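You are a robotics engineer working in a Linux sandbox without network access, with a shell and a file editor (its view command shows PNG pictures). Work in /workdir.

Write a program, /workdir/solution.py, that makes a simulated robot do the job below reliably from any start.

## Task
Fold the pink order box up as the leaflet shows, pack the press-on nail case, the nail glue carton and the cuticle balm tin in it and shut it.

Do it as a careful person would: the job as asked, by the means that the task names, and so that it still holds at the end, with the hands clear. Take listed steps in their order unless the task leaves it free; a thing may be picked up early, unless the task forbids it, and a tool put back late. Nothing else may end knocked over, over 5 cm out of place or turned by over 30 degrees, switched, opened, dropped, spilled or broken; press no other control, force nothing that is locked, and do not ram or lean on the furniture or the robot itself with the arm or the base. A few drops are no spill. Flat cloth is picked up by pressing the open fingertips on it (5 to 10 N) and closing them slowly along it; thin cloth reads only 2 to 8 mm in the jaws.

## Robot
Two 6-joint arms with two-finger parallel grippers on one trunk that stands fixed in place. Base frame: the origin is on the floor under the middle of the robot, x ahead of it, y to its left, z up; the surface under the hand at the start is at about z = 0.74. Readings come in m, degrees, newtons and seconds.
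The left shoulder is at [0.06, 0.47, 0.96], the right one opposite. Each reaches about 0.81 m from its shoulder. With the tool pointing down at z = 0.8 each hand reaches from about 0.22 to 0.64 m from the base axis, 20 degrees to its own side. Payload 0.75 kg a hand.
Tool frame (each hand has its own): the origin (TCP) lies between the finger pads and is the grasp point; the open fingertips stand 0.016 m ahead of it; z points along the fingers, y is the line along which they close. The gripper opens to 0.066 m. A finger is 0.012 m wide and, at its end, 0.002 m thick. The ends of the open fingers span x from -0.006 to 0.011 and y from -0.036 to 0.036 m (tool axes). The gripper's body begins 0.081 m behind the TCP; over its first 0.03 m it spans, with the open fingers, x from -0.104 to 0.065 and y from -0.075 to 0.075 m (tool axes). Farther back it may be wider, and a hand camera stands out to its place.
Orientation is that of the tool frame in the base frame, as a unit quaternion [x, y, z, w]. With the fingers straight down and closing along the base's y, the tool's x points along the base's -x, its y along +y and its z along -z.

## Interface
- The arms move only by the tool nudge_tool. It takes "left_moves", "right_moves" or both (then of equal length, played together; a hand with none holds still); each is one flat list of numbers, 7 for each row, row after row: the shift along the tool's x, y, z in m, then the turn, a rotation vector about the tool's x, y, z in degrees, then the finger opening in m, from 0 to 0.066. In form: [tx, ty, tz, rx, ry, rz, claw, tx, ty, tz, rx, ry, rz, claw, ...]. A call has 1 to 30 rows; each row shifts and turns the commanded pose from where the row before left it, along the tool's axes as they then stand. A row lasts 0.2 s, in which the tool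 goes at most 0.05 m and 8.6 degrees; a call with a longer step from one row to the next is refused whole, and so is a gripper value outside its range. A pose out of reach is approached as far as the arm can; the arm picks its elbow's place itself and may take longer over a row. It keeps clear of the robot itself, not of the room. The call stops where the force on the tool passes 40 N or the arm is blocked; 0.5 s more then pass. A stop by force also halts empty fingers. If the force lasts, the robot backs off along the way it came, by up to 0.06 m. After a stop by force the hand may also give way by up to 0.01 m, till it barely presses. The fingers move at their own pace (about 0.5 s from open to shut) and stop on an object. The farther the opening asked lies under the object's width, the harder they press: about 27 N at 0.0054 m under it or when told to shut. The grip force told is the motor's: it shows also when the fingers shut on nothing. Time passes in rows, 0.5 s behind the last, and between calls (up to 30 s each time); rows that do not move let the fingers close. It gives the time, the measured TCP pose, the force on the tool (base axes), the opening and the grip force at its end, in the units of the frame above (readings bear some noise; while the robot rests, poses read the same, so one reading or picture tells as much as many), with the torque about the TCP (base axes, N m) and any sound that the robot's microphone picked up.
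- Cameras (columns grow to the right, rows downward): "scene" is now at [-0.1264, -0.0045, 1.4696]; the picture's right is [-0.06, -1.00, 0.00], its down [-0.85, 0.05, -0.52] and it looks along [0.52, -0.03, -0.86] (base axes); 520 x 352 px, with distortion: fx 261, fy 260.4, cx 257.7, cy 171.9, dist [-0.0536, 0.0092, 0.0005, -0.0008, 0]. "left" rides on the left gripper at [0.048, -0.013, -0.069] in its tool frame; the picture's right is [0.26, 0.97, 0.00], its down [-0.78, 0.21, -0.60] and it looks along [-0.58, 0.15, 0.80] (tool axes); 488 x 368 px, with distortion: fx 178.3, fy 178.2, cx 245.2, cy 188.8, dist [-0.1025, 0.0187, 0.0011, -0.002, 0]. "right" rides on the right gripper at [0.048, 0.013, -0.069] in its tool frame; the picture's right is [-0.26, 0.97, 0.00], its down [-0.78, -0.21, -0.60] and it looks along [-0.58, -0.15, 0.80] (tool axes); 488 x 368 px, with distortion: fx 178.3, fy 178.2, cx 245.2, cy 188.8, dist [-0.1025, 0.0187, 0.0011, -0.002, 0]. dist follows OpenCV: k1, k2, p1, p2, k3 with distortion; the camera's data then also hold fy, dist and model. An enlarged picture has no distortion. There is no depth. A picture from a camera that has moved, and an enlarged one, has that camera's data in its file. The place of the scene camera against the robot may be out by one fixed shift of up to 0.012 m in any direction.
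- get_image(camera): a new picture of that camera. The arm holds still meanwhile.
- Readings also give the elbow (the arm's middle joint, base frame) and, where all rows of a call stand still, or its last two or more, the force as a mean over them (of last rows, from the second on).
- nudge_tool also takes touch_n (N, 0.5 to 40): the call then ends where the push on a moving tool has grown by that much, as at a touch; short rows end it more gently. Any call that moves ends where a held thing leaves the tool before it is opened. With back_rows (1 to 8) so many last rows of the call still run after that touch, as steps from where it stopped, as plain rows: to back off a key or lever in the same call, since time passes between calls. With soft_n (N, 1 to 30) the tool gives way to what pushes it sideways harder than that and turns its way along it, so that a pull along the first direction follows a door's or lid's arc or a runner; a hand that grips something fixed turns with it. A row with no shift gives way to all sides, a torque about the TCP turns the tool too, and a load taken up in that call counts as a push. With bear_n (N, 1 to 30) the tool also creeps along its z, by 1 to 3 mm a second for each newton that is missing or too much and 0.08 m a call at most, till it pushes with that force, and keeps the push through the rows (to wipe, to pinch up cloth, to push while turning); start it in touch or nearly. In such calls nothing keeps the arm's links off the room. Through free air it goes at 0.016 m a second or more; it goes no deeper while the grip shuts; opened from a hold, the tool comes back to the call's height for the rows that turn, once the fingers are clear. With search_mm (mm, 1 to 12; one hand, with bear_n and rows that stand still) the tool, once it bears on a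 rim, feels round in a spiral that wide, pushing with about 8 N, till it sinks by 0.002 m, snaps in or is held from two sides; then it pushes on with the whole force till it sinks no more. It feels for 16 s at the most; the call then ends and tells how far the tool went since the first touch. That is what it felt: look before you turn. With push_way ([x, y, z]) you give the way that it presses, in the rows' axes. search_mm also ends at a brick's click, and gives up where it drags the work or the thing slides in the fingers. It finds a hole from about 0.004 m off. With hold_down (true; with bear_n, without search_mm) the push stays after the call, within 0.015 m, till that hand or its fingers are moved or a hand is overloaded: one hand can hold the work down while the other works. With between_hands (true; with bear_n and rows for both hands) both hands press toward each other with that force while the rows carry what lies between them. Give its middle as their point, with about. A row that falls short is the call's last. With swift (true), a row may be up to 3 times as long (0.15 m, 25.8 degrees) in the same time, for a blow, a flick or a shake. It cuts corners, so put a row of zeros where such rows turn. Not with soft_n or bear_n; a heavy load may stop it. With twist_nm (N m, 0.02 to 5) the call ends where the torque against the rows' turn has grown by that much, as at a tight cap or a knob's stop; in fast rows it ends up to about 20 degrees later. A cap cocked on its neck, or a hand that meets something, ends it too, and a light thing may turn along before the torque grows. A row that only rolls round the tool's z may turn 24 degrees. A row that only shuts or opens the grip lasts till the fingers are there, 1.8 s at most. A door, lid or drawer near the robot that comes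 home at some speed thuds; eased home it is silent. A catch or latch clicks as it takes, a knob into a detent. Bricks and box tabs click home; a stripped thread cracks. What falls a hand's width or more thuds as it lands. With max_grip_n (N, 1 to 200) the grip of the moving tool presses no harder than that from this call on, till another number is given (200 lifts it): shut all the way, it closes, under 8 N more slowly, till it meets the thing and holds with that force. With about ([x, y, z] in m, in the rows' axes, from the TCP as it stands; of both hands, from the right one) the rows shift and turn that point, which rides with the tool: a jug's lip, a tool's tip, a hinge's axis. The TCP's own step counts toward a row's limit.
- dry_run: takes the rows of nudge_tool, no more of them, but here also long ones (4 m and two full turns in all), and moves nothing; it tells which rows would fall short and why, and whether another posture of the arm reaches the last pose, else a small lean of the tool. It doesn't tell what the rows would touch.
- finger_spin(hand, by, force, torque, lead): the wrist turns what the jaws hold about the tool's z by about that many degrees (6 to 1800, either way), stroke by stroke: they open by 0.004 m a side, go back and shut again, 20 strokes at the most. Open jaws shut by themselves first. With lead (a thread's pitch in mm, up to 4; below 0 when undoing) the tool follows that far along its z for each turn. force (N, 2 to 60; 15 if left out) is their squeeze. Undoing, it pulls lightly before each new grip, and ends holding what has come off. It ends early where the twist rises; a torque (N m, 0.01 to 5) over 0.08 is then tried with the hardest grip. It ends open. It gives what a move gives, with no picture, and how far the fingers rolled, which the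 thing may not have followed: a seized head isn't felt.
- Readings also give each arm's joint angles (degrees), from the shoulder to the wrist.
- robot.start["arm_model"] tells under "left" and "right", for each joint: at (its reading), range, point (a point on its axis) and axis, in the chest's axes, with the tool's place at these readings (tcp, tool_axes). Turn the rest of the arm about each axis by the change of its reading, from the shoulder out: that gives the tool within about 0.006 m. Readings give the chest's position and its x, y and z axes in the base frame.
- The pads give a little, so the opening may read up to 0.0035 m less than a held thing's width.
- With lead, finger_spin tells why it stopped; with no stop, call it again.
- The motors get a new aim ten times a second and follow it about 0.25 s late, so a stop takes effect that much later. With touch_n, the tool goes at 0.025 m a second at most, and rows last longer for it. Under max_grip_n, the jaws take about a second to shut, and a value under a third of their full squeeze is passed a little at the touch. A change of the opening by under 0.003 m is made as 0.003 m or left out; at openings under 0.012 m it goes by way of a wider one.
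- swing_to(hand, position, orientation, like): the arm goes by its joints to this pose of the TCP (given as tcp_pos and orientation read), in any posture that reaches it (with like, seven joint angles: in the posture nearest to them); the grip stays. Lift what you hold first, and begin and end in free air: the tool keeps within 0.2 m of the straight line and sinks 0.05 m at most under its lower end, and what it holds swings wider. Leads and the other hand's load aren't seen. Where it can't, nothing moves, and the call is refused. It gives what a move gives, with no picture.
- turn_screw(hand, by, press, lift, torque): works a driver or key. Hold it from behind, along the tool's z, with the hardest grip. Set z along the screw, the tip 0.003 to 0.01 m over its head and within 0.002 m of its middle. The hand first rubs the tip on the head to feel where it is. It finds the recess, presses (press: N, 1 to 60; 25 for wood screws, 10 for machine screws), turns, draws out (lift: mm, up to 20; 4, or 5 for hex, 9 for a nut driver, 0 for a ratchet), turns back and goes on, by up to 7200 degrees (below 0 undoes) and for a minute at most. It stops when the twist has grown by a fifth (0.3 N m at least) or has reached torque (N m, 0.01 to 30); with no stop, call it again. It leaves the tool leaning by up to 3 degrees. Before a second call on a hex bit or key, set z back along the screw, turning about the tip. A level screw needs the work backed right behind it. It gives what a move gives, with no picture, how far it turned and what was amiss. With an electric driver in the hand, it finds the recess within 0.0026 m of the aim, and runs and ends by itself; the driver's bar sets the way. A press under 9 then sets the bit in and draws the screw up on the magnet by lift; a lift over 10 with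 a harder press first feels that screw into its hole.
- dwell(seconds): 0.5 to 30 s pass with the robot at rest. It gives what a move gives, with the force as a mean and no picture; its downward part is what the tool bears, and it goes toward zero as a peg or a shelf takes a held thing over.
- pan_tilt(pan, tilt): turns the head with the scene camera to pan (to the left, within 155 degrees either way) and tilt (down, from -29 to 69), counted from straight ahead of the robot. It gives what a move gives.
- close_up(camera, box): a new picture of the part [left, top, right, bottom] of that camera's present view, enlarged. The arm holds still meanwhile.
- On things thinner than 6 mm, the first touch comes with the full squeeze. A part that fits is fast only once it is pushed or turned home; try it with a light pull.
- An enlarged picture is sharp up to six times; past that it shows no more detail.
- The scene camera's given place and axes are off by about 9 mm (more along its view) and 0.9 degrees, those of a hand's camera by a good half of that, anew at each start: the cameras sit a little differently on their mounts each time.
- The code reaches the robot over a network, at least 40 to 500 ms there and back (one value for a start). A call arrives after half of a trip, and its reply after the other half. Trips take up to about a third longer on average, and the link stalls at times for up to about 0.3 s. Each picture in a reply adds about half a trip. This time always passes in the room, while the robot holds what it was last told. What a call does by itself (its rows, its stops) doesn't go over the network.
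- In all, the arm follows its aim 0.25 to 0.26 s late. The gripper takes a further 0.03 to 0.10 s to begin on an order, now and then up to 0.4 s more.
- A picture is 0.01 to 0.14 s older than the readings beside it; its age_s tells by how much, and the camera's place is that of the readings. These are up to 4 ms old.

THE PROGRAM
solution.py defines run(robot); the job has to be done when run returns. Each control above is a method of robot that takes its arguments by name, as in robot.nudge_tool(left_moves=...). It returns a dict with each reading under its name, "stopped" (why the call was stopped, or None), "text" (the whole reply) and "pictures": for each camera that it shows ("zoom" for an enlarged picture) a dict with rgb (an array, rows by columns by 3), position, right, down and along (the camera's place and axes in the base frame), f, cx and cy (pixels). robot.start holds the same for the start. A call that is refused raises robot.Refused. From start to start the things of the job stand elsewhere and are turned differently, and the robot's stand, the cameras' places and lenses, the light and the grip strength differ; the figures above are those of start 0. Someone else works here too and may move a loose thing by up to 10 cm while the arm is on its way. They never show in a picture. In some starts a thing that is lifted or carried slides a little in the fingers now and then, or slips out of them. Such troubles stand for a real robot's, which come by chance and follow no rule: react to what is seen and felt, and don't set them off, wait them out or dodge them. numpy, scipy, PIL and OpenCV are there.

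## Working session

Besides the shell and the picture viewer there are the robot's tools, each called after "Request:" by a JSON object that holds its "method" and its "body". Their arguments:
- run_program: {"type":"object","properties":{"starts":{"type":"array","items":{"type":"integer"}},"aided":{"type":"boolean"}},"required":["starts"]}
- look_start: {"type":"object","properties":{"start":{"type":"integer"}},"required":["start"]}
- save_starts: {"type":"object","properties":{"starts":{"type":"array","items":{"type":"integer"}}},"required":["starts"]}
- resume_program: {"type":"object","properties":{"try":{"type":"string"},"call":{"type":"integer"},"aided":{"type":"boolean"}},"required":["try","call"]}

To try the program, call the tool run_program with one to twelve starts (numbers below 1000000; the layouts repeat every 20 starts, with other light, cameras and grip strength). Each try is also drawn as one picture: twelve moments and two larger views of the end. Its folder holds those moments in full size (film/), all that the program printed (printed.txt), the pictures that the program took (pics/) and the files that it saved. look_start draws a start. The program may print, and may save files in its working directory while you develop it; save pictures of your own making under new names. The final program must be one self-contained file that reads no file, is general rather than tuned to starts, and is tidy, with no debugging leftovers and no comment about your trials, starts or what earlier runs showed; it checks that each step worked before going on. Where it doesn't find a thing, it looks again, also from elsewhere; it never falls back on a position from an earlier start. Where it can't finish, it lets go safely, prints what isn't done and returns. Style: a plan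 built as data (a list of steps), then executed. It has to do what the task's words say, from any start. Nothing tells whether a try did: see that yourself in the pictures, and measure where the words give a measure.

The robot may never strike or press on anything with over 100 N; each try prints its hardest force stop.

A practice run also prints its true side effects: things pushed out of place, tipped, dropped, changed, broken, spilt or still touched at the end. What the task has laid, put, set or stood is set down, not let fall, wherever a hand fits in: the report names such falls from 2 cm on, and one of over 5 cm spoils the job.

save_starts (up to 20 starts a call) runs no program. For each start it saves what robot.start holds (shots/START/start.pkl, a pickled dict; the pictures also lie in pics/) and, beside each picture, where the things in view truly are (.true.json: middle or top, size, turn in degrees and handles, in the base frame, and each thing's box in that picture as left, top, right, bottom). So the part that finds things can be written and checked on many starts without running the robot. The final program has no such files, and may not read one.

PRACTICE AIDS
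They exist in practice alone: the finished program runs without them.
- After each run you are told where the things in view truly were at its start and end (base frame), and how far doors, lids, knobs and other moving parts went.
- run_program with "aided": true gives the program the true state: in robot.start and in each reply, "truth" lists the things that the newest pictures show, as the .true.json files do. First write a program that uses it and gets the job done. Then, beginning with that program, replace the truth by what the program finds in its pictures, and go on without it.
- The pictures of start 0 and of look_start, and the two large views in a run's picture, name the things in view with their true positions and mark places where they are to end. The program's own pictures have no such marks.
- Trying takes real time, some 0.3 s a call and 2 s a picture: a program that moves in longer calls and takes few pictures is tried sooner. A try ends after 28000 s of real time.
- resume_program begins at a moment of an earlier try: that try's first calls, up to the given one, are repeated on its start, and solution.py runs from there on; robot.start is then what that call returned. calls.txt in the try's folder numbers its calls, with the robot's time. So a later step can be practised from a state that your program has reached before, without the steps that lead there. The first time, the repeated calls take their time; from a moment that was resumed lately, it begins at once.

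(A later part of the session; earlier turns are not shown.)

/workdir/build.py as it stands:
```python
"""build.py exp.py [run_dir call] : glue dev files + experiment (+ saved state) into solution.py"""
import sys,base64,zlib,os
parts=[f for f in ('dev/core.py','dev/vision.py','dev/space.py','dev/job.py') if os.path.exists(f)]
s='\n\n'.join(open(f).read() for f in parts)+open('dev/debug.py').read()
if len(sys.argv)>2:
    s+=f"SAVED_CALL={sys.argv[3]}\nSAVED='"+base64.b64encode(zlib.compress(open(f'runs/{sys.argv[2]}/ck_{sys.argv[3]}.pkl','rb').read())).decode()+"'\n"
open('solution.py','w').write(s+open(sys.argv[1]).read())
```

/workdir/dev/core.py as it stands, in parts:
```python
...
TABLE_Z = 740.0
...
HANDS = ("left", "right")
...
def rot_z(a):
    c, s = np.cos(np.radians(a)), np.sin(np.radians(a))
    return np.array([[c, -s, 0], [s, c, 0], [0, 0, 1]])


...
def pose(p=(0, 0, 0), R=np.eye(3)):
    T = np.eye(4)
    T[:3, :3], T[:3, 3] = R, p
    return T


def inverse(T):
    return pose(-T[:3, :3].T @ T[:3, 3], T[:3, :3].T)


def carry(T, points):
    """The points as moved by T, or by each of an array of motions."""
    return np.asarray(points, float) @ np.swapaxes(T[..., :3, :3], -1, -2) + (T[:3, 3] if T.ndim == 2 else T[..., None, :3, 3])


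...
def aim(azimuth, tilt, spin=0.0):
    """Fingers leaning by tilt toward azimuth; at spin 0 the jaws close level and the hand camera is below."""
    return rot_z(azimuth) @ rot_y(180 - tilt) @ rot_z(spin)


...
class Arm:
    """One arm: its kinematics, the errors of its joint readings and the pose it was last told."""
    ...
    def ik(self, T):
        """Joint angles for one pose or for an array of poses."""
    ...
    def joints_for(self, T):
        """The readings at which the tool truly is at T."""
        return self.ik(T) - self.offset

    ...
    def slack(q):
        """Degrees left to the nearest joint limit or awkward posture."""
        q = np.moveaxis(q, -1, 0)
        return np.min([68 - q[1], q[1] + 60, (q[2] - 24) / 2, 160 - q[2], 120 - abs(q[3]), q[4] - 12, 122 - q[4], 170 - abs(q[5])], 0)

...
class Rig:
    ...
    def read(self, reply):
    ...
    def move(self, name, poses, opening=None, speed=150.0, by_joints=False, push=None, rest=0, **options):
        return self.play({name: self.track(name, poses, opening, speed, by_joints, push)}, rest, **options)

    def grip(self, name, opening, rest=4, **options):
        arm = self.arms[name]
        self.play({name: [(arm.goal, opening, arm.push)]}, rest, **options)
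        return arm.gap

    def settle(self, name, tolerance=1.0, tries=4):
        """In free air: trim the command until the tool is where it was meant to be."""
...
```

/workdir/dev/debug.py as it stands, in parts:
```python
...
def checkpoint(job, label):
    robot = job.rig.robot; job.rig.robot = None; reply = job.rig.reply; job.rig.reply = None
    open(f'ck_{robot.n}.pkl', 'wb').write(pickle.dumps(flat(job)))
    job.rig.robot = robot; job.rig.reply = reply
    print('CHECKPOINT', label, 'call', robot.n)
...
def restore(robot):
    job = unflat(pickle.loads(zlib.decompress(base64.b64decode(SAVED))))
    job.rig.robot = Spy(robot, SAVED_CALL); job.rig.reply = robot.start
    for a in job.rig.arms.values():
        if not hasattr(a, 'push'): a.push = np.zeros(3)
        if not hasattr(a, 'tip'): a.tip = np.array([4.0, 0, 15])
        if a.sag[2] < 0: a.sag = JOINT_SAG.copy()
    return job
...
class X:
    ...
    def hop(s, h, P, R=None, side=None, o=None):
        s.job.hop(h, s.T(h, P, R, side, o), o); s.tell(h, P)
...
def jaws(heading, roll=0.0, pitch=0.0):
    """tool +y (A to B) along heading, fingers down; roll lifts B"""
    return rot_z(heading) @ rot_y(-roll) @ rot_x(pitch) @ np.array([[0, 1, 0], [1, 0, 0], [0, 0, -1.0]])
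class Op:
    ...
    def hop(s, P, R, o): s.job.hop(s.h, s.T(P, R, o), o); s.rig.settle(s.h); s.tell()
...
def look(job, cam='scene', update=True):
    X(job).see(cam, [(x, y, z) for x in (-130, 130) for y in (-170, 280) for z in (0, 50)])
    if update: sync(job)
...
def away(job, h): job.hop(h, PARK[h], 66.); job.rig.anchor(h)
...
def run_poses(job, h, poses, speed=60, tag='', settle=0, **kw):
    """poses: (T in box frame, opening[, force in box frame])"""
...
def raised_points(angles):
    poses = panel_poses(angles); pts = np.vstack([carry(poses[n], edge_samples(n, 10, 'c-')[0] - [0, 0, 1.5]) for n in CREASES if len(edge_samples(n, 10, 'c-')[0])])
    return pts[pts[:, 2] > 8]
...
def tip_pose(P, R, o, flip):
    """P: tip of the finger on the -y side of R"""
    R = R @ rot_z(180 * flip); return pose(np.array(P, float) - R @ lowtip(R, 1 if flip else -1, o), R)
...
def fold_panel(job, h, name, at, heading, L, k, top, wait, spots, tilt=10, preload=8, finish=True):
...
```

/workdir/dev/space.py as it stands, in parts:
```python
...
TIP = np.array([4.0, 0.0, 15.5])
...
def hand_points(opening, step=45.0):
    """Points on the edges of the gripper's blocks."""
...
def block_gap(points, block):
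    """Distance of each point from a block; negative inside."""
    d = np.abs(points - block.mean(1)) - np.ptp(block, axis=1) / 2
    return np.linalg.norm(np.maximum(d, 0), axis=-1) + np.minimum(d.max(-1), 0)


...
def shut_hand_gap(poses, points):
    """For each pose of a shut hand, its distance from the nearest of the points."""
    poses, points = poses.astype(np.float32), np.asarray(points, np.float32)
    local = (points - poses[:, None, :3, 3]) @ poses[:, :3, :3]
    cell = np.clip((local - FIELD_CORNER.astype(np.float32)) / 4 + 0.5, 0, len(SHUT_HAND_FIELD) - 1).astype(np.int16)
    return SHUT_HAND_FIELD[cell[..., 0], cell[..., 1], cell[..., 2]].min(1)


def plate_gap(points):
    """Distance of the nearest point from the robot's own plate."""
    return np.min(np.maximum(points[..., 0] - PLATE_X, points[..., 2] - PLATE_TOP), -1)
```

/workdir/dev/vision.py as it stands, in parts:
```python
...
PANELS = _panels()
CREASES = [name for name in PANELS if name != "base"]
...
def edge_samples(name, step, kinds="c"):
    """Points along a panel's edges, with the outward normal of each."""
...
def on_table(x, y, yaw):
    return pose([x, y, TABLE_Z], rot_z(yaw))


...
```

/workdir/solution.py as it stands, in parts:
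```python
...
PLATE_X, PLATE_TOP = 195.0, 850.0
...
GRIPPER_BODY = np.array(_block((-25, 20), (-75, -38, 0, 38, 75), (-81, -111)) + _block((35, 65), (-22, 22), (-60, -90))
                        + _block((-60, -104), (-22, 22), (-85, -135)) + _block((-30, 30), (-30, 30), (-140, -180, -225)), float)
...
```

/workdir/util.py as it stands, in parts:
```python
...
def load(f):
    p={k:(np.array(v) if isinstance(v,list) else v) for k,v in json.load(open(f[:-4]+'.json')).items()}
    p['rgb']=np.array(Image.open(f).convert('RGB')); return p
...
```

View /workdir/v/a.png

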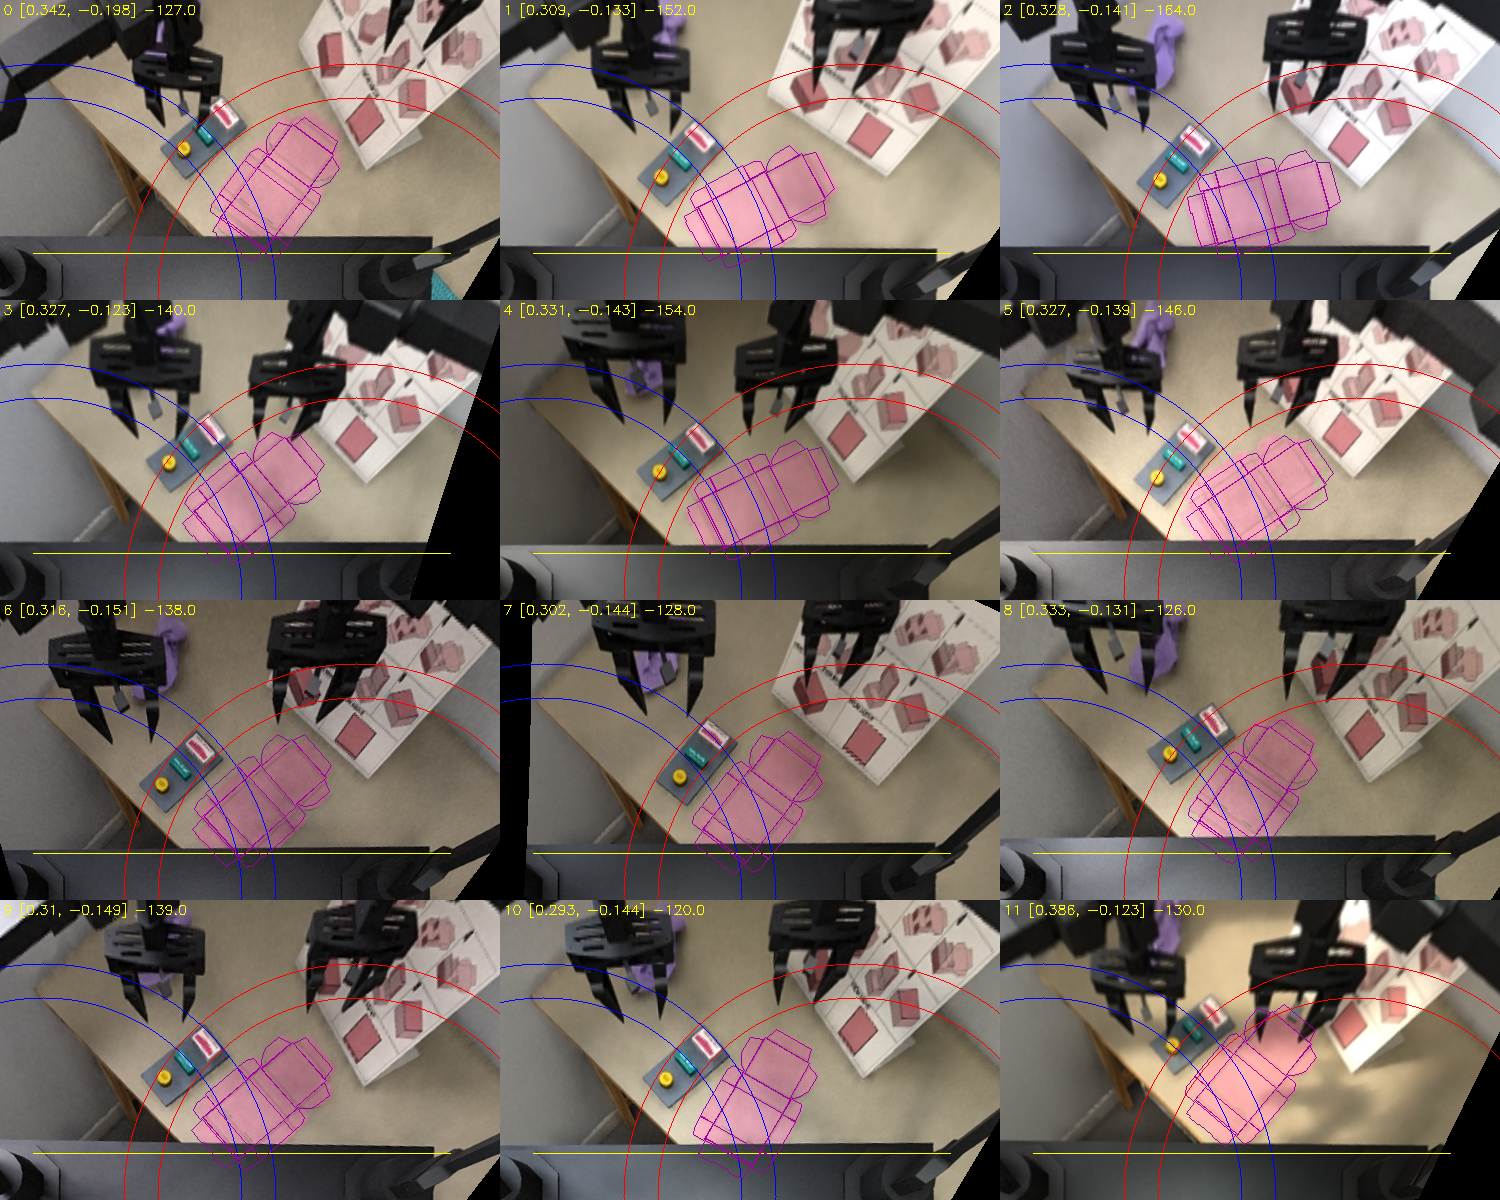

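```bash
cd /workdir && cat > maps.py <<'EOF'
import time,sys
for f in ('core','vision','space','job','debug'): exec(open(f'dev/{f}.py').read())
arms={h:Arm(h) for h in HANDS}
def hull_pts(o):
    from scipy.spatial import ConvexHull
    p=hand_points(o,999); return p[ConvexHull(p).vertices]
def margin(arm,places,Ts,o):
    out=[]; pts=carry(Ts,hull_pts(o)).astype(np.float32)   # K,P,3
    low=pts[...,2]+TABLE_Z-PLATE_TOP
    for i in range(0,len(places),max(1,100000//len(Ts))):
        B=places[i:i+max(1,100000//len(Ts))].astype(np.float32)
        q=arm.ik(B[:,None]@Ts.astype(np.float32))
        x=np.einsum('nc,kpc->nkp',B[:,0,:2],pts[...,:2],optimize=True)+B[:,0,3,None,None]-PLATE_X
        out.append(np.minimum(2*arm.slack(q),np.maximum(x,low).min(-1)))
    return np.vstack(out)
def holds(spots):
    Rs=[aim(az,t,sp) for t in (0,14,26,38) for az in (range(0,360,30) if t else [0]) for sp in range(0,360,45)]
    Ts=np.array([pose(np.r_[s,3.]-R@TIP,R) for s in spots for R in Rs])
    return Ts[carry(Ts,GRIPPER_BODY)[...,2].min(1)>18]
def fold_variants(ats,heading,L,top,tilt=10):
    u = rot_z(heading)[:, 0]; rad = lambda th: u * cs(th)[0] + UP * cs(th)[1]; tan = lambda th: rad(th + 90); V=[]
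    for at in ats:
      C = np.r_[at, 1.5]
      def way(th, pitch, dz=0):
        t = np.interp(th, [20, 70], [2.4, tilt]); psi = min(t + 5.7, 90 - th); edge = C + L * rad(th) - 2 * tan(th); d = min(10, (edge[2] - 1.5) / max(cs(psi)[0], 0.1))
        return edge - d * rad(90 - psi) + dz, jaws(heading + 180, t, pitch), float(np.interp(th, [45, 90], [58, 36]))
      for p in (0,10,-10,20,-20):
        for f in (0,1):
            V.append([(tip_pose(*r,f),r[2]) for r in [(C+(L+6)*u,jaws(heading+180,2.4,p),66)]+[way(th,p) for th in (45,90,top)]])
    return V
def opmap(places,V,spots,angles,states):
    H=holds(spots); H=H[shut_hand_gap(H,np.vstack([raised_points(dict(angles,**s)) for s in states]+[[(0,0,999)]]))>5]
    C=np.array([shut_hand_gap(H,np.vstack([carry(T,hand_points(o,30)) for T,o in W]+[carry(pose([0,0,50])@T,hand_points(o,30)) for T,o in (W[0],W[-1])])) for W in V])
    keep=C.max(0)>8; H,C=H[keep],C[:,keep]; res={}
    for h,g in (HANDS,HANDS[::-1]):
        m=margin(arms[h],places,np.array([T for W in V for T,o in W]),50).reshape(len(places),len(V),-1).min(2)
        ok=m.max(1)>4; best=np.full(len(places),-9.)
        if ok.any():
            mh=margin(arms[g],places[ok],H,0)
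            best[ok]=np.max([np.minimum(m[ok,k],np.minimum(mh,C[k]).max(1)) for k in range(len(V))],0)
        res[h]=best
    return res
xs=np.arange(240,441,20.); ys=np.arange(-420,121,20.); yaws=np.arange(-240,120,15.)
G=np.array([(x,y,w) for w in yaws for x in xs for y in ys]); places=np.array([on_table(*g) for g in G])
def show(maps,name):
    rows=[]
    for m in maps:
        im=np.zeros((len(yaws),len(xs),len(ys),3),np.uint8); r,l=(m[h].reshape(im.shape[:3]) for h in ('right','left'))
        im[...,2]=np.clip((r>4)*(60+r*8),0,255); im[...,1]=np.clip((l>4)*(60+l*8),0,255); im[...,0]=40
        im=im[:,::-1,::-1]
        rows.append(np.vstack([np.pad(cv2.resize(i,None,fx=4,fy=4,interpolation=0),((0,2),(0,2),(0,0)),constant_values=255) for i in im]))
    lab=np.full((rows[0].shape[0],50,3),255,np.uint8)
    for k,w in enumerate(yaws): cv2.putText(lab,str(int(w)),(0,k*(len(xs)*4+2)+25),0,0.45,(0,0,0),1)
    cv2.imwrite(name,np.hstack([lab]+rows))
if __name__=='__main__':
    up={n:90 for n in CREASES if 'ear' in n or 'side' in n or n in('front','top','inner')}
    t=time.time(); M=[]
    for s,n in ((-1,'left'),(1,'right')):
        M.append(opmap(places,fold_variants([(s*81.5,0)],90-90*s,47.2,150),[(-s*x,y) for x in (20,60) for y in (-45,0,45)],{},[{n+' side':a} for a in (90,150)]))
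    for s,n in ((-1,'left'),(1,'right')):
        M.append(opmap(places,fold_variants([(s*77,188)],90-90*s,38.6,160),[(-s*x,y) for x in (20,60) for y in (160,190,220)],up,[{n+' wing':a} for a in (90,150)])); print(time.time()-t)
    M.append(opmap(places,fold_variants([(x,236.5) for x in (-35,0,35)],90,38.4,165),[(x,y) for x in (-45,0,45) for y in (135,165)],dict(up,**{'left wing':90,'right wing':90}),[{'flap':a} for a in (90,150)]))
    M.append(opmap(places,fold_variants([(x,236.5) for x in (-35,0,35)],90,38.4,165),[(x,y) for x in (-55,0,55) for y in (135,165)],up,[{'flap':a} for a in (90,150)]))
    show(M,'v/a.png'); pickle.dump(M,open('v/M.pkl','wb'))
EOF
time python3 maps.py
```

```text
5.354382514953613
6.753532886505127
real	0m12.832s
user	0m18.869s
sys	0m0.379s
```

View /workdir/v/a.png

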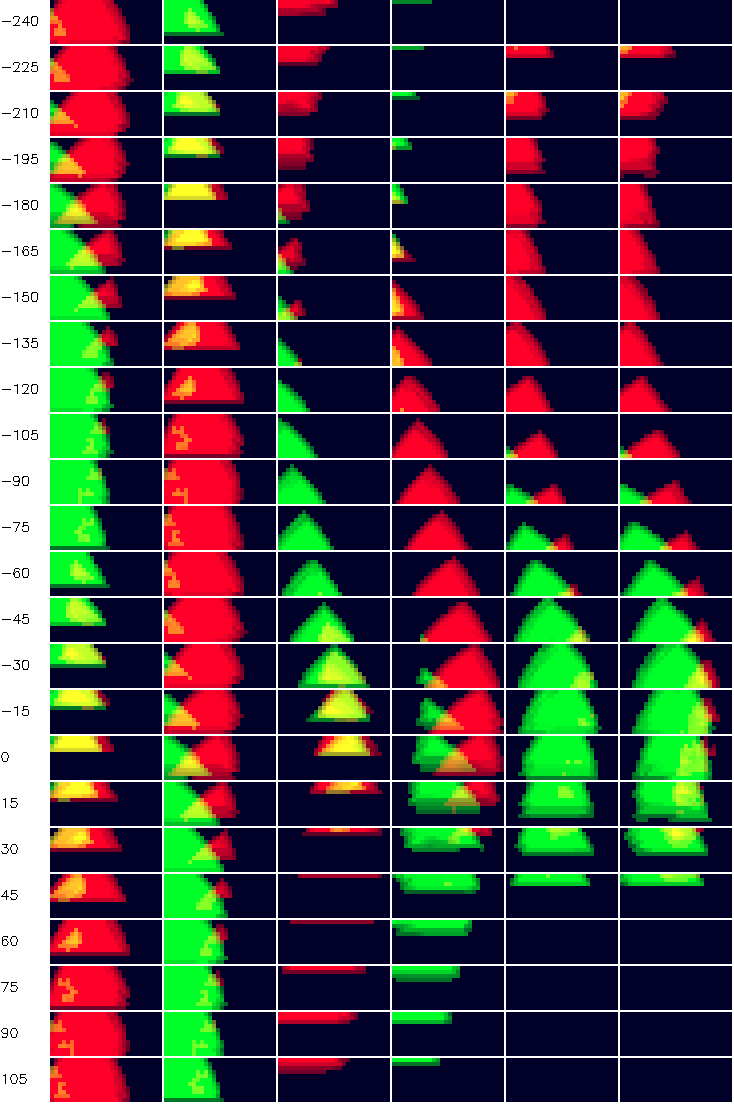

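```bash
cd /workdir && cat > q.py <<'EOF'
exec(open('maps.py').read().split("if __name__")[0])
M=pickle.load(open('v/M.pkl','rb')); best=[np.maximum(m['left'],m['right']) for m in M]
out=np.vstack([np.array(PANELS[n][3]) for n in ('base','back','lid','flap','left wing','right wing')]); out=np.c_[out,0*out[:,0]]
def gap(c,size,yaw): return block_gap(carry(inverse(on_table(*c,yaw))@places,out),np.array([(-size[0]/2,size[0]/2),(-size[1]/2,size[1]/2),(-99,99)])).min(1)
g=np.minimum(gap((450,50),(120,240),-132),gap((637,-428),(420,193),-132)-30)
for ks in ((2,3,4),(2,),(3,),(4,)):
    v=np.min([best[k] for k in ks]+[g-10],0)
    print(ks)
    for i in np.argsort(-v)[:6]: print('  ',G[i],g[i].round(),[(M[k]['left'][i].round(),M[k]['right'][i].round()) for k in ks])
EOF
python3 q.py | sed 's/np.float64//g'
```

```text
(2, 3, 4)
   [ 260. -280.  -30.] 31.0 [((22.0), (6.0)), ((-9.0), (30.0)), ((26.0), (11.0))]
   [ 260.   20. -150.] 30.0 [((-9.0), (14.0)), ((-9.0), (22.0)), ((-9.0), (26.0))]
   [ 440. -240.   45.] 35.0 [((-9.0), (13.0)), ((28.0), (-10.0)), ((22.0), (-6.0))]
   [ 440. -260.   45.] 50.0 [((-9.0), (13.0)), ((22.0), (-10.0)), ((13.0), (-6.0))]
   [ 240. -280.  -30.] 44.0 [((12.0), (-1.0)), ((-9.0), (31.0)), ((29.0), (13.0))]
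   [ 240. -300.  -30.] 59.0 [((12.0), (-4.0)), ((-9.0), (26.0)), ((21.0), (3.0))]
(2,)
   [ 440. -200.   75.] 69.0 [((-9.0), (27.0))]
   [ 440. -180.   75.] 51.0 [((-9.0), (27.0))]
   [ 440. -220.   75.] 63.0 [((-9.0), (27.0))]
   [ 440. -200.   90.] 44.0 [((-9.0), (26.0))]
   [ 440. -160.   75.] 35.0 [((-9.0), (27.0))]
   [ 440. -240.   75.] 49.0 [((-9.0), (22.0))]
(3,)
   [ 280. -320.  -15.] 56.0 [((-9.0), (35.0))]
   [ 260. -300.  -30.] 46.0 [((-9.0), (33.0))]
   [ 300. -320.  -15.] 43.0 [((-9.0), (32.0))]
   [ 280. -300.  -15.] 41.0 [((-9.0), (36.0))]
   [ 260. -320.  -30.] 61.0 [((-9.0), (31.0))]
   [ 240. -280.  -30.] 44.0 [((-9.0), (31.0))]
(4,)
   [ 240. -280.  -30.] 44.0 [((29.0), (13.0))]
   [ 420. -240.   45.] 49.0 [((27.0), (-10.0))]
   [ 360. -240.   30.] 39.0 [((27.0), (-10.0))]
   [ 360. -260.   30.] 54.0 [((25.0), (-10.0))]
   [ 280. -300.  -15.] 41.0 [((24.0), (-5.0))]
   [ 420. -220.   45.] 34.0 [((34.0), (-6.0))]
```

```bash
cd /workdir && cat >> dev/debug.py <<'EOF'
def carry2(job, h, places):
    a = job.rig.arms[h]; path = [np.array(job.place)]
    for p in places: path += list(np.linspace(path[-1], p, 5)[1:])
    Bs = np.array([on_table(*p) for p in path]); best = None
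    for at, heading in (((-81.5, 0), 180), ((81.5, 0), 0), ((0, -63.2), 90)):
        for pitch in (0, 10, -10, 20, -20):
            for flip in (0, 1):
                R = jaws(heading, 0, pitch) @ rot_z(180 * flip); T = pose(np.r_[at, 23.] - R @ TIP, R); W = Bs @ T; q = a.joints_for(W)
                v = min(2 * a.slack(q).min() - 99 * (np.abs(np.diff(q, axis=0)).max() > 90), plate_gap(carry(W, hand_points(36))).min(), 30) - 0.2 * abs(pitch)
                if best is None or v > best[0]: best = (v, at, pitch, flip, T)
    print('carry', best[:4]); T = best[4]; a.tip = TIP
    job.hop(h, job.box @ pose([0, 0, 60]) @ T, 36.); run_poses(job, h, [(T, 36)], settle=1); job.rig.grip(h, 0, max_grip_n=200)
    job.rig.move(h, list(Bs @ pose([0, 0, 3]) @ T), speed=70, rest=1); job.place = path[-1]; job.rig.settle(h)
    job.rig.grip(h, 36); run_poses(job, h, [(pose([0, 0, 60]) @ T, 36)]); away(job, h); look(job)
EOF
cat > e.py <<'EOF'
def run(robot):
    job=restore(robot)
    carry2(job,'right',[(310,-190,-150),(260,-250,-100),(260,-280,-30)])
    checkpoint(job,'station')
    fold_panel(job,'left','left wing',(-77,188),180,38.6,5.3,155,20,[(x,y) for x in (20,60) for y in (160,190,220)])
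    checkpoint(job,'lw')
    fold_panel(job,'right','right wing',(77,188),0,38.6,5.3,160,10,[(x,y) for x in (-20,-50) for y in (160,190,220)])
    checkpoint(job,'rw')
    fold_panel(job,'left','flap',(0,236.5),90,38.4,7,165,30,[(x,y) for x in (-45,0,45) for y in (135,165)])
    checkpoint(job,'flap')
EOF
python3 build.py e.py 045_start5 447
```

```text
(no output)
```

Request:
{"method": "resume_program", "body": {"try": "045_start5", "call": 447, "aided": true}}

```text
start 5: the program crashed; ended at 1114 s after 65 calls; force stops 0; side effects: order box lid is still touched; picture: runs/046_start5/film.png
truly, at the start (base frame, m): pink order box middle [0.327, -0.139, 0.741], turned -146.0 degrees; press-on nail case middle [0.509, -0.004, 0.756], turned -132.0 degrees; pink order box inside top [0.328, -0.14, 0.743], turned -146.0 degrees; nail glue carton middle [0.45, 0.05, 0.756], turned -132.0 degrees; cuticle balm tin middle [0.394, 0.1, 0.756], turned -132.0 degrees; pink order box left front ear middle [0.362, -0.003, 0.741], turned to -0.0 degrees (shut 90.0, open 0.0); order board middle [0.45, 0.05, 0.744], turned -132.0 degrees; pink order box back wall middle [0.378, -0.214, 0.741], turned to -0.0 degrees (shut 90.0, open 0.0); pink order box right side middle [0.24, -0.198, 0.741], turned to -0.0 degrees (shut 90.0, open 0.0); pink order box front wall middle [0.276, -0.064, 0.741], turned to -0.0 degrees (shut 90.0, open 0.0); pink order box inner wall middle [0.246, -0.02, 0.741], turned to 0.0 degrees (shut 90.0, open 0.0); pink order box left side middle [0.414, -0.08, 0.741], turned to -0.0 degrees (shut 90.0, open 0.0); pink order box wall top middle [0.261, -0.042, 0.741], turned to -0.0 degrees (shut 90.0, open 0.0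); pink order box right back ear middle [0.29, -0.272, 0.741], turned to 0.0 degrees (shut 90.0, open 0.0); pink order box right front ear middle [0.188, -0.121, 0.741], turned to -0.0 degrees (shut 90.0, open 0.0); pink order box left back ear middle [0.464, -0.154, 0.741], turned to 0.0 degrees (shut 90.0, open 0.0)
truly, at the end (base frame, m): pink order box middle [0.283, -0.261, 0.742], turned -44.0 degrees; press-on nail case middle [0.509, -0.004, 0.756], turned -132.0 degrees; pink order box inside top [0.284, -0.26, 0.743], turned -44.0 degrees; nail glue carton middle [0.45, 0.05, 0.756], turned -132.0 degrees; cuticle balm tin middle [0.394, 0.1, 0.756], turned -132.0 degrees; pink order box left lid wing middle [0.337, -0.067, 0.742], turned to 2.6 degrees (shut 90.0, open 0.0); pink order box right lid wing middle [0.474, -0.197, 0.742], turned to 0.5 degrees (shut 90.0, open 0.0); pink order box lid middle [0.404, -0.134, 0.741], turned to 0.1 degrees (shut 90.0, open 0.0); pink order box right back ear middle [0.366, -0.253, 0.764], turned to 89.9 degrees (shut 90.0, open 0.0); pink order box back wall middle [0.345, -0.196, 0.742], turned to -0.1 degrees (shut 90.0, open 0.0); pink order box lid flap middle [0.459, -0.076, 0.741], turned to 0.0 degrees (shut 90.0, open 0.0); pink order box left back ear middle [0.286, -0.177, 0.766], turned to 90.1 degrees (shut 90.0, open 0.0); order board middle [0.45, 0.05, 0.744], turned -132.0 degrees; pink order box right side middle [0.342, -0.317, 0.765], turned to 91.0 degrees (shut 90.0, open 0.0); pink order box left side middle [0.224, -0.205, 0.765], turned to 88.8 degrees (shut 90.0, open 0.0); pink order box inner wall middle [0.242, -0.304, 0.766], turned to 97.2 degrees (shut 90.0, open 0.0)
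truly, parts that move: pink order box left front ear turns from 90 (shut) to 0 (open) degrees: -0 at the start, -0 to 90.8 on the way, 89.6 at the end; pink order box back wall turns from 90 (shut) to 0 (open) degrees: -0 at the start, -0.5 to -0 on the way, -0.1 at the end; pink order box right side turns from 90 (shut) to 0 (open) degrees: -0 at the start, -0 to 91.1 on the way, 91 at the end; pink order box front wall turns from 90 (shut) to 0 (open) degrees: -0 at the start, -0 to 90.5 on the way, 89.4 at the end; pink order box inner wall turns from 90 (shut) to 0 (open) degrees: 0 at the start, 0 to 101.2 on the way, 97.2 at the end; pink order box left side turns from 90 (shut) to 0 (open) degrees: -0 at the start, -0 to 88.8 on the way, 88.8 at the end; pink order box wall top turns from 90 (shut) to 0 (open) degrees: -0 at the start, -0 to 81.8 on the way, 81.8 at the end; pink order box right back ear turns from 90 (shut) to 0 (open) degrees: 0 at the start, 0 to 89.9 on the way, 89.9 at the end
carry (np.float64(10.5), (81.5, 0), 0, 1)
   SEE 463 scene box [0.283, -0.265, 0.742] -42.0 tilt 0; wall top 81.8; right side 91.1; inner wall 97.3; front wall 89.4; left front ear 89.6; right back ear 89.9; left side 88.8; left back ear 90.1
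   moved [ 5.4 21.5] -12.0 now [ 275.4 -264.1  -42. ]
CHECKPOINT station call 463
   work (-22, 1) [ -2. 104.]
   hold ((60, 160), 160, 18, 150) slack,other,walls,plate,low [ 28.  31.  37. 195.  69.]
  hold err [-0.6 -1.3  1.5] rot [-0.1 -0.  -0.1] F [-1. -7. 28.] gap 0.0
  down err [0.5 1.1 1.6] rot [ 0.  -0.5 -0.3] F [-9.  3.  8.] gap 66.0
  edge err [4.  3.5 2.1] rot [ 0.3 -1.   0.3] F [-25.   3.   2.] gap 59.8
  lifted err [15.2 21.2  0.2] rot [-0.1 -2.2  2.5] F [-4.  1. -2.] gap 58.2
   SEE 480 left box [0.283, -0.261, 0.742] -43.0 tilt 0; left lid wing 2.1
   SEE 482 left 
  down err [0.7 0.8 1.4] rot [ 0.1 -0.2  0. ] F [-15.   4.  10.] gap 66.0
  edge err [6.6 7.  1.1] rot [ 0.3 -1.2  0.5] F [-6.  1.  2.] gap 58.9
  lifted err [17.4 17.6 10.5] rot [-0.3 -2.9  2.3] F [-14.   3.   1.] gap 57.5
   SEE 490 left left lid wing 2.7
   SEE 492 left 
  down err [-0.   0.6  1.2] rot [-0.   0.1 -0.1] F [-11.   3.  10.] gap 66.0
  edge err [6.8 6.6 0.8] rot [ 0.2 -0.9  1. ] F [-12.   2.   3.] gap 59.1
  lifted err [16.2 18.5  6. ] rot [-0.2 -2.5  2.6] F [-13.   3.   1.] gap 58.0
   SEE 499 left box [0.283, -0.261, 0.742] -44.0 tilt 0
   SEE 501 left 
  down err [1.2 0.6 1.6] rot [-0.1 -0.5 -0. ] F [-14.   4.   8.] gap 66.0
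  edge err [7.  7.6 1.7] rot [ 0.2 -1.2  0.8] F [-20.   3.   2.] gap 59.1
  lifted err [19.1 16.2 14.7] rot [-0.5 -3.   2.3] F [-16.   3.   2.] gap 58.0
   SEE 510 left 
   SEE 512 left 
Traceback (most recent call last):
  File "solution.py", line 1094, in run
    fold_panel(job,'left','left wing',(-77,188),180,38.6,5.3,155,20,[(x,y) for x in (20,60) for y in (160,190,220)])
    ~~~~~~~~~~^^^^^^^^^^^^^^^^^^^^^^^^^^^^^^^^^^^^^^^^^^^^^^^^^^^^^^^^^^^^^^^^^^^^^^^^^^^^^^^^^^^^^^^^^^^^^^^^^^^^^^
  File "solution.py", line 1036, in fold_panel
    if th0 < 6: raise Trouble('no lift')
                ^^^^^^^^^^^^^^^^^^^^^^^^
<run_path>.Trouble: no lift
```

```bash
cd /workdir && sed -n 445,470p runs/046_start5/calls.txt | cut -c1-200; ls runs/046_start5/film runs/046_start5/pics
```

```text
445 1001.9 s nudge_tool
446 1002.9 s swing_to
447 1003.1 s close_up
448 1007.6 s nudge_tool
449 1009.5 s nudge_tool
450 1010.7 s nudge_tool
451 1011.8 s nudge_tool
452 1013.7 s nudge_tool
453 1020.5 s nudge_tool
454 1022.0 s nudge_tool
455 1023.1 s nudge_tool
456 1024.3 s nudge_tool
457 1025.4 s nudge_tool
458 1026.5 s nudge_tool
459 1028.5 s nudge_tool
460 1030.2 s nudge_tool
461 1034.5 s nudge_tool
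462 1035.5 s swing_to
463 1035.7 s close_up
464 1041.1 s nudge_tool
465 1042.4 s nudge_tool
466 1043.6 s nudge_tool
467 1044.7 s nudge_tool
468 1045.8 s nudge_tool
469 1047.0 s nudge_tool
470 1049.3 s nudge_tool
runs/046_start5/film:
00_960s.png
01_960s.png
02_1012s.png
03_1012s.png
04_1012s.png
05_1012s.png
06_1068s.png
07_1068s.png
08_1068s.png
09_1068s.png
10_1114s.png
11_1114s.png

runs/046_start5/pics:
517_zoom.json
517_zoom.png
534_zoom.json
534_zoom.png
552_left.json
552_left.png
554_left.json
554_left.png
562_left.json
562_left.png
564_left.json
564_left.png
571_left.json
571_left.png
573_left.json
573_left.png
582_left.json
582_left.png
584_left.json
584_left.png
```

View /workdir/runs/046_start5/film.png

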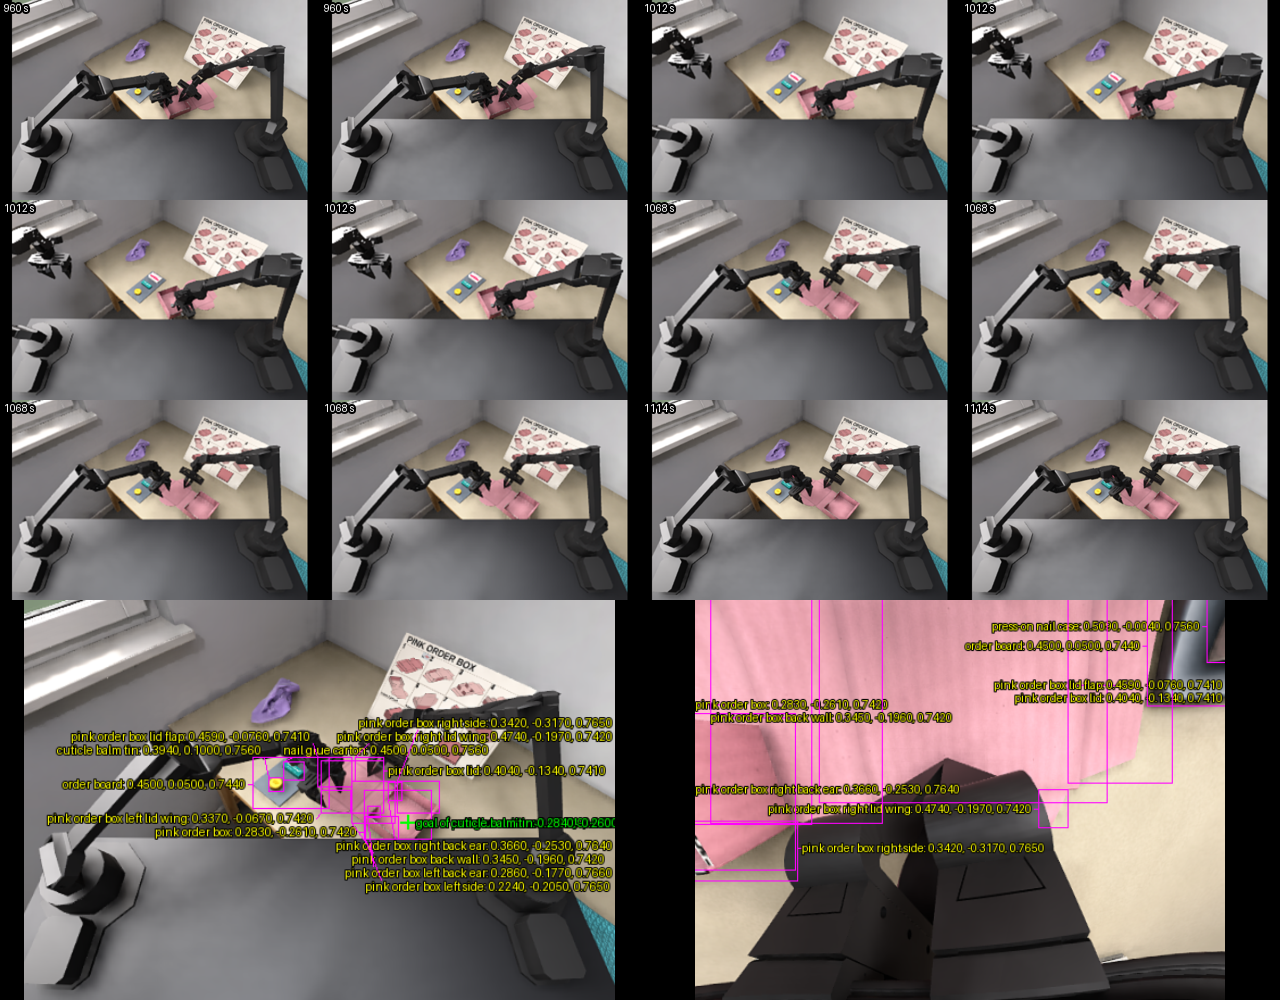

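```bash
cd /workdir && cat > e.py <<'EOF'
def run(robot):
    job=restore(robot); rig=job.rig; a=rig.arms['right']
    old=rig.send
    def send(tr,**k):
        r=old(tr,**k); print('     q',a.q.round(1),'miss',(a.goal-a.q).round(1),'gap',a.gap,'F',a.force,a.moment); return r
    rig.send=send
    carry2(job,'right',[(310,-190,-150),(260,-250,-100),(260,-280,-30)])
    carry2(job,'right',[(260,-280,-30)])
    checkpoint(job,'station')
EOF
python3 build.py e.py 045_start5 447; python3 -c "
import pickle
d=pickle.load(open('shots/5/start.pkl','rb'))
print(d['arm_model']['right'])"
```

```text
{'at': [51.17, 12.09, 0.0, 80.35, 0.02, 88.53, 50.86], 'range': [[-175.0, 175.0], [-104.0, 70.0], [0.0, 0.0], [2.0, 178.0], [-175.0, 175.0], [-105.0, 126.0], [-175.0, 175.0]], 'point': [[0.06, -0.47, -0.0481], [0.06, -0.47, 0.0], [0.06, -0.47, 0.0], [0.1359, -0.3757, 0.2809], [0.2612, -0.22, 0.2723], [0.3239, -0.1422, 0.2681], [0.3227, -0.1435, 0.1633]], 'axis': [[0.0, 0.0, 1.0], [-0.779, 0.627, 0.0], [0.0, 0.0, 0.0], [-0.779, 0.627, 0.0], [0.6264, 0.7783, -0.0426], [-0.779, 0.627, 0.0004], [-0.0109, -0.013, -0.9999]], 'slides': [False, False, False, False, False, False, False], 'tcp': [0.3218, -0.1448, 0.0684], 'tool_axes': [[-0.9999, -0.0045, 0.0102], [-0.0047, 0.9999, -0.0129], [-0.0101, -0.013, -0.9999]]}
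```

Request:
{"method": "resume_program", "body": {"try": "045_start5", "call": 447, "aided": true}}

```text
start 5: the program crashed; ended at 1061 s after 31 calls; force stops 0; side effects: none; picture: runs/047_start5/film.png
truly, at the start (base frame, m): pink order box middle [0.327, -0.139, 0.741], turned -146.0 degrees; press-on nail case middle [0.509, -0.004, 0.756], turned -132.0 degrees; pink order box inside top [0.328, -0.14, 0.743], turned -146.0 degrees; nail glue carton middle [0.45, 0.05, 0.756], turned -132.0 degrees; cuticle balm tin middle [0.394, 0.1, 0.756], turned -132.0 degrees; pink order box left front ear middle [0.362, -0.003, 0.741], turned to -0.0 degrees (shut 90.0, open 0.0); order board middle [0.45, 0.05, 0.744], turned -132.0 degrees; pink order box back wall middle [0.378, -0.214, 0.741], turned to -0.0 degrees (shut 90.0, open 0.0); pink order box right side middle [0.24, -0.198, 0.741], turned to -0.0 degrees (shut 90.0, open 0.0); pink order box front wall middle [0.276, -0.064, 0.741], turned to -0.0 degrees (shut 90.0, open 0.0); pink order box inner wall middle [0.246, -0.02, 0.741], turned to 0.0 degrees (shut 90.0, open 0.0); pink order box left side middle [0.414, -0.08, 0.741], turned to -0.0 degrees (shut 90.0, open 0.0); pink order box wall top middle [0.261, -0.042, 0.741], turned to -0.0 degrees (shut 90.0, open 0.0); pink order box right back ear middle [0.29, -0.272, 0.741], turned to 0.0 degrees (shut 90.0, open 0.0); pink order box right front ear middle [0.188, -0.121, 0.741], turned to -0.0 degrees (shut 90.0, open 0.0); pink order box left back ear middle [0.464, -0.154, 0.741], turned to 0.0 degrees (shut 90.0, open 0.0)
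truly, at the end (base frame, m): pink order box middle [0.285, -0.27, 0.742], turned -43.0 degrees; press-on nail case middle [0.509, -0.004, 0.756], turned -132.0 degrees; pink order box inside top [0.286, -0.269, 0.743], turned -43.0 degrees; nail glue carton middle [0.45, 0.05, 0.756], turned -132.0 degrees; cuticle balm tin middle [0.394, 0.1, 0.756], turned -132.0 degrees; pink order box wall top middle [0.242, -0.317, 0.789], turned to 81.9 degrees (shut 90.0, open 0.0); pink order box right side middle [0.344, -0.325, 0.765], turned to 91.6 degrees (shut 90.0, open 0.0); pink order box inner wall middle [0.244, -0.314, 0.766], turned to 97.2 degrees (shut 90.0, open 0.0); pink order box front wall middle [0.24, -0.319, 0.765], turned to 89.5 degrees (shut 90.0, open 0.0); pink order box right back ear middle [0.368, -0.261, 0.764], turned to 89.9 degrees (shut 90.0, open 0.0); pink order box left side middle [0.225, -0.214, 0.765], turned to 88.9 degrees (shut 90.0, open 0.0); pink order box left back ear middle [0.288, -0.186, 0.765], turned to 90.1 degrees (shut 90.0, open 0.0); pink order box back wall middle [0.347, -0.204, 0.742], turned to -0.0 degrees (shut 90.0, open 0.0); pink order box right lid wing middle [0.476, -0.205, 0.742], turned to 0.2 degrees (shut 90.0, open 0.0); order box leaflet middle [0.637, -0.428, 0.873], turned -132.0 degrees; pink order box lid middle [0.405, -0.142, 0.742], turned to 0.1 degrees (shut 90.0, open 0.0)
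truly, parts that move: pink order box left front ear turns from 90 (shut) to 0 (open) degrees: -0 at the start, -0 to -0 on the way, -0 at the end; pink order box back wall turns from 90 (shut) to 0 (open) degrees: -0 at the start, -0.6 to 0.2 on the way, -0 at the end; pink order box right side turns from 90 (shut) to 0 (open) degrees: -0 at the start, -0 to 91.6 on the way, 91.6 at the end; pink order box front wall turns from 90 (shut) to 0 (open) degrees: -0 at the start, -0 to 90.5 on the way, 89.5 at the end; pink order box inner wall turns from 90 (shut) to 0 (open) degrees: 0 at the start, 0 to 97.5 on the way, 97.2 at the end; pink order box left side turns from 90 (shut) to 0 (open) degrees: -0 at the start, -0 to 88.9 on the way, 88.9 at the end; pink order box wall top turns from 90 (shut) to 0 (open) degrees: -0 at the start, -0 to 81.9 on the way, 81.9 at the end; pink order box right back ear turns from 90 (shut) to 0 (open) degrees: 0 at the start, 0 to 89.9 on the way, 89.9 at the end
cene box [0.282, -0.266, 0.742] -41.0 tilt 0; wall top 81.8; right side 91.3; inner wall 97.2; front wall 89.4; right back ear 89.9; left side 88.8; left back ear 90.1
   moved [ 5.6 20.4] -10.9 now [ 275.1 -265.1  -40.9]
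carry (30.0, (81.5, 0), 0, 1)
     q [ 29.9   8.3 125.7  -1.5  43.4 -19.8] miss [-0.1  0.4 -0.2  0.1  0.2 -0.2] gap 36.1 F [1.5 1.9 3. ] [-0.04  0.17 -0.04]
     q [ 30.   17.8 127.7  -1.9  32.  -19.4] miss [-0.2  0.4 -0.2  0.5  0.2 -0.6] gap 36.1 F [1.8 0.7 3.4] [-0.08  0.22 -0.07]
     q [ 29.7  18.4 127.4  -1.1  32.1 -20.8] miss [ 0.1 -0.2  0.1 -0.2  0.   0.8] gap 36.1 F [-6.7 -2.7  1.1] [ 0.08 -0.19  0.08]
     q [ 29.5  18.5 127.3  -0.9  32.2 -21.2] miss [ 0.3 -0.2  0.2 -0.5 -0.   1.2] gap 1.8 F [-4.6 -2.2  1.9] [ 0.   -0.23  0.03]
     q [ 29.6  17.  128.3  -1.1  31.7 -28.2] miss [ 0.5 -0.1  0.6 -0.3  0.3 -2.4] gap 3.0 F [10.5  4.1 -5.4] [-0.13  0.07 -0.47]
     q [ 29.4  16.6 128.8  -1.4  31.7 -30. ] miss [ 0.7  0.3  0.1  0.1  0.3 -0.6] gap 3.9 F [14.5  3.4 -3.7] [-0.09  0.06 -0.56]
     q [ 29.5  16.7 128.9  -1.7  31.5 -29.9] miss [ 0.6  0.3  0.   0.3  0.5 -0.7] gap 3.9 F [10.9 -0.6  0.5] [ 0.12 -0.31 -0.49]
     q [ 29.6  16.9 129.   -1.7  31.7 -30.3] miss [ 0.5  0.  -0.   0.3  0.3 -0.3] gap 3.9 F [12.6 -0.1  0.4] [ 0.01 -0.24 -0.46]
     q [ 29.5  16.9 129.   -1.2  31.7 -31.8] miss [ 0.6  0.  -0.  -0.2  0.4  1.2] gap 4.4 F [11.7 -2.9 -1.2] [-0.01 -0.44 -0.32]
     q [ 31.6  17.3 129.1  -1.   33.  -34. ] miss [-1.6 -0.3 -0.2 -0.3 -1.   3.3] gap 36.8 F [ 2.8 -0.4  1.6] [ 0.11 -0.21 -0.03]
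     q [ 31.9   7.8 127.7  -1.   43.9 -34.1] miss [-1.8 -0.1 -0.7 -0.4 -0.7  3.5] gap 36.3 F [ 0.8  0.  -5.2] [ 0.1  -0.2   0.05]
     q [ 19.5 -22.  120.2  -0.8  81.1  13.7] miss [-1.8  0.1 -0.5 -0.5 -1.   3.4] gap 66.0 F [ 0.8  0.8 -3.8] [ 0.04 -0.12  0.02]
   SEE 478 scene box [0.285, -0.27, 0.742] -43.0 tilt 0
   moved [10.3 18.2] -13.4 now [ 278.1 -269.4  -43.4]
Traceback (most recent call last):
  File "solution.py", line 1098, in run
    checkpoint(job,'station')
    ~~~~~~~~~~^^^^^^^^^^^^^^^
  File "solution.py", line 745, in checkpoint
    open(f'ck_{robot.n}.pkl', 'wb').write(pickle.dumps(flat(job)))
                                          ~~~~~~~~~~~~^^^^^^^^^^^
AttributeError: Can't get local object 'run.<locals>.send'
```

```bash
cd /workdir
cat > q.py <<'EOF'
exec(open('maps.py').read().split("xs=np.arange")[0])
xs=np.arange(270,441,10.); ys=np.arange(-420,61,10.); yaws=np.arange(-200,70,10.)
G=np.array([(x,y,w) for w in yaws for x in xs for y in ys]); places=np.array([on_table(*g) for g in G])
out=np.vstack([np.array(PANELS[n][3]) for n in ('base','back','lid','flap','left wing','right wing')]); out=np.c_[out,0*out[:,0]]
out=np.vstack([out]+[edge_samples(n,20,'c-')[0]*[1,1,0] for n in ('base','lid','flap')])
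def gap(c,size,yaw): return block_gap(carry(inverse(on_table(*c,yaw))@places,out),np.array([(-size[0]/2,size[0]/2),(-size[1]/2,size[1]/2),(-99,99)])).min(1)
g=np.minimum(gap((450,50),(120,240),-132),gap((637,-428),(420,193),-132)-30)
g=np.minimum(g,carry(places,[(x,y,0) for x in (-83,83) for y in (-68,66)])[...,0].min(1)-170)
k=g>15; G,places,g=G[k],places[k],g[k]; print(len(G))
up={n:90 for n in CREASES if 'ear' in n or 'side' in n or n in('front','top','inner')}; M=[]
for s,n in ((-1,'left'),(1,'right')):
    M.append(opmap(places,fold_variants([(s*77,188)],90-90*s,38.6,160),[(-s*x,y) for x in (20,60) for y in (160,190,220)],up,[{n+' wing':a} for a in (90,150)]))
M.append(opmap(places,fold_variants([(x,236.5) for x in (-35,0,35)],90,38.4,165),[(x,y) for x in (-45,0,45) for y in (135,165)],dict(up,**{'left wing':90,'right wing':90}),[{'flap':a} for a in (90,150)]))
best=[np.maximum(m['left'],m['right']) for m in M]
for ks in ((0,1,2),(0,),(1,),(2,)):
    v=np.min([best[k] for k in ks]+[g-5],0)
    print(ks,(v>12).sum())
    for i in np.argsort(-v)[:7]: print('  ',G[i],g[i].round(),[(M[k]['left'][i].round(),M[k]['right'][i].round()) for k in ks])
EOF
python3 q.py | sed 's/np.float64//g'
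```

```text
3599
(0, 1, 2) 14
   [ 300. -300.  -20.] 23.0 [((18.0), (7.0)), ((-9.0), (35.0)), ((18.0), (5.0))]
   [ 440. -250.   40.] 25.0 [((-9.0), (15.0)), ((26.0), (2.0)), ((15.0), (-2.0))]
   [ 290. -310.  -20.] 19.0 [((16.0), (4.0)), ((-9.0), (35.0)), ((15.0), (-5.0))]
   [ 290. -290.  -20.] 19.0 [((19.0), (7.0)), ((-9.0), (35.0)), ((25.0), (2.0))]
   [ 290. -300.  -20.] 19.0 [((19.0), (7.0)), ((-9.0), (34.0)), ((20.0), (-5.0))]
   [ 440. -260.   50.] 63.0 [((-9.0), (13.0)), ((21.0), (-13.0)), ((15.0), (-6.0))]
   [ 440. -240.   50.] 52.0 [((-9.0), (13.0)), ((28.0), (-10.0)), ((24.0), (-6.0))]
(0,) 44
   [ 440. -290.   30.] 23.0 [((-9.0), (24.0))]
   [ 300. -300.  -20.] 23.0 [((18.0), (7.0))]
   [ 330. -310.  -10.] 22.0 [((18.0), (13.0))]
   [ 370. -320.    0.] 24.0 [((10.0), (17.0))]
   [ 440. -300.   40.] 28.0 [((-9.0), (15.0))]
   [ 440. -280.   40.] 42.0 [((-9.0), (15.0))]
   [ 440. -270.   40.] 40.0 [((-9.0), (15.0))]
(1,) 636
   [ 310. -320.  -10.] 43.0 [((-9.0), (35.0))]
   [ 310. -330.  -10.] 46.0 [((-9.0), (33.0))]
   [ 320. -320.  -10.] 37.0 [((-9.0), (34.0))]
   [ 300. -330.  -10.] 36.0 [((-9.0), (34.0))]
   [ 300. -320.  -10.] 36.0 [((-9.0), (35.0))]
   [ 300. -310.  -10.] 36.0 [((-9.0), (34.0))]
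   [ 300. -340.  -10.] 36.0 [((-9.0), (31.0))]
(2,) 275
   [ 400. -230.   40.] 37.0 [((33.0), (-10.0))]
   [ 390. -230.   40.] 44.0 [((32.0), (-8.0))]
   [ 440. -220.   50.] 37.0 [((31.0), (-6.0))]
   [ 390. -220.   40.] 36.0 [((32.0), (-8.0))]
   [ 390. -240.   40.] 51.0 [((31.0), (-10.0))]
   [ 400. -240.   40.] 45.0 [((30.0), (-10.0))]
   [ 370. -250.   30.] 40.0 [((28.0), (-8.0))]
```

```bash
cd /workdir && cat > e.py <<'EOF'
def run(robot):
    job=restore(robot)
    carry2(job,'right',[(300,-300,-35),(297,-298,-20)])
    checkpoint(job,'station')
    fold_panel(job,'right','right wing',(77,188),0,38.6,5.3,160,10,[(x,y) for x in (-20,-50) for y in (160,190,220)])
    checkpoint(job,'rw')
    fold_panel(job,'left','left wing',(-77,188),180,38.6,5.3,155,20,[(x,y) for x in (20,50) for y in (160,190,220)])
    checkpoint(job,'lw')
    fold_panel(job,'left','flap',(0,236.5),90,38.4,7,165,30,[(x,y) for x in (-45,0,45) for y in (135,165)])
    checkpoint(job,'flap')
EOF
python3 build.py e.py 046_start5 463
```

```text
(no output)
```

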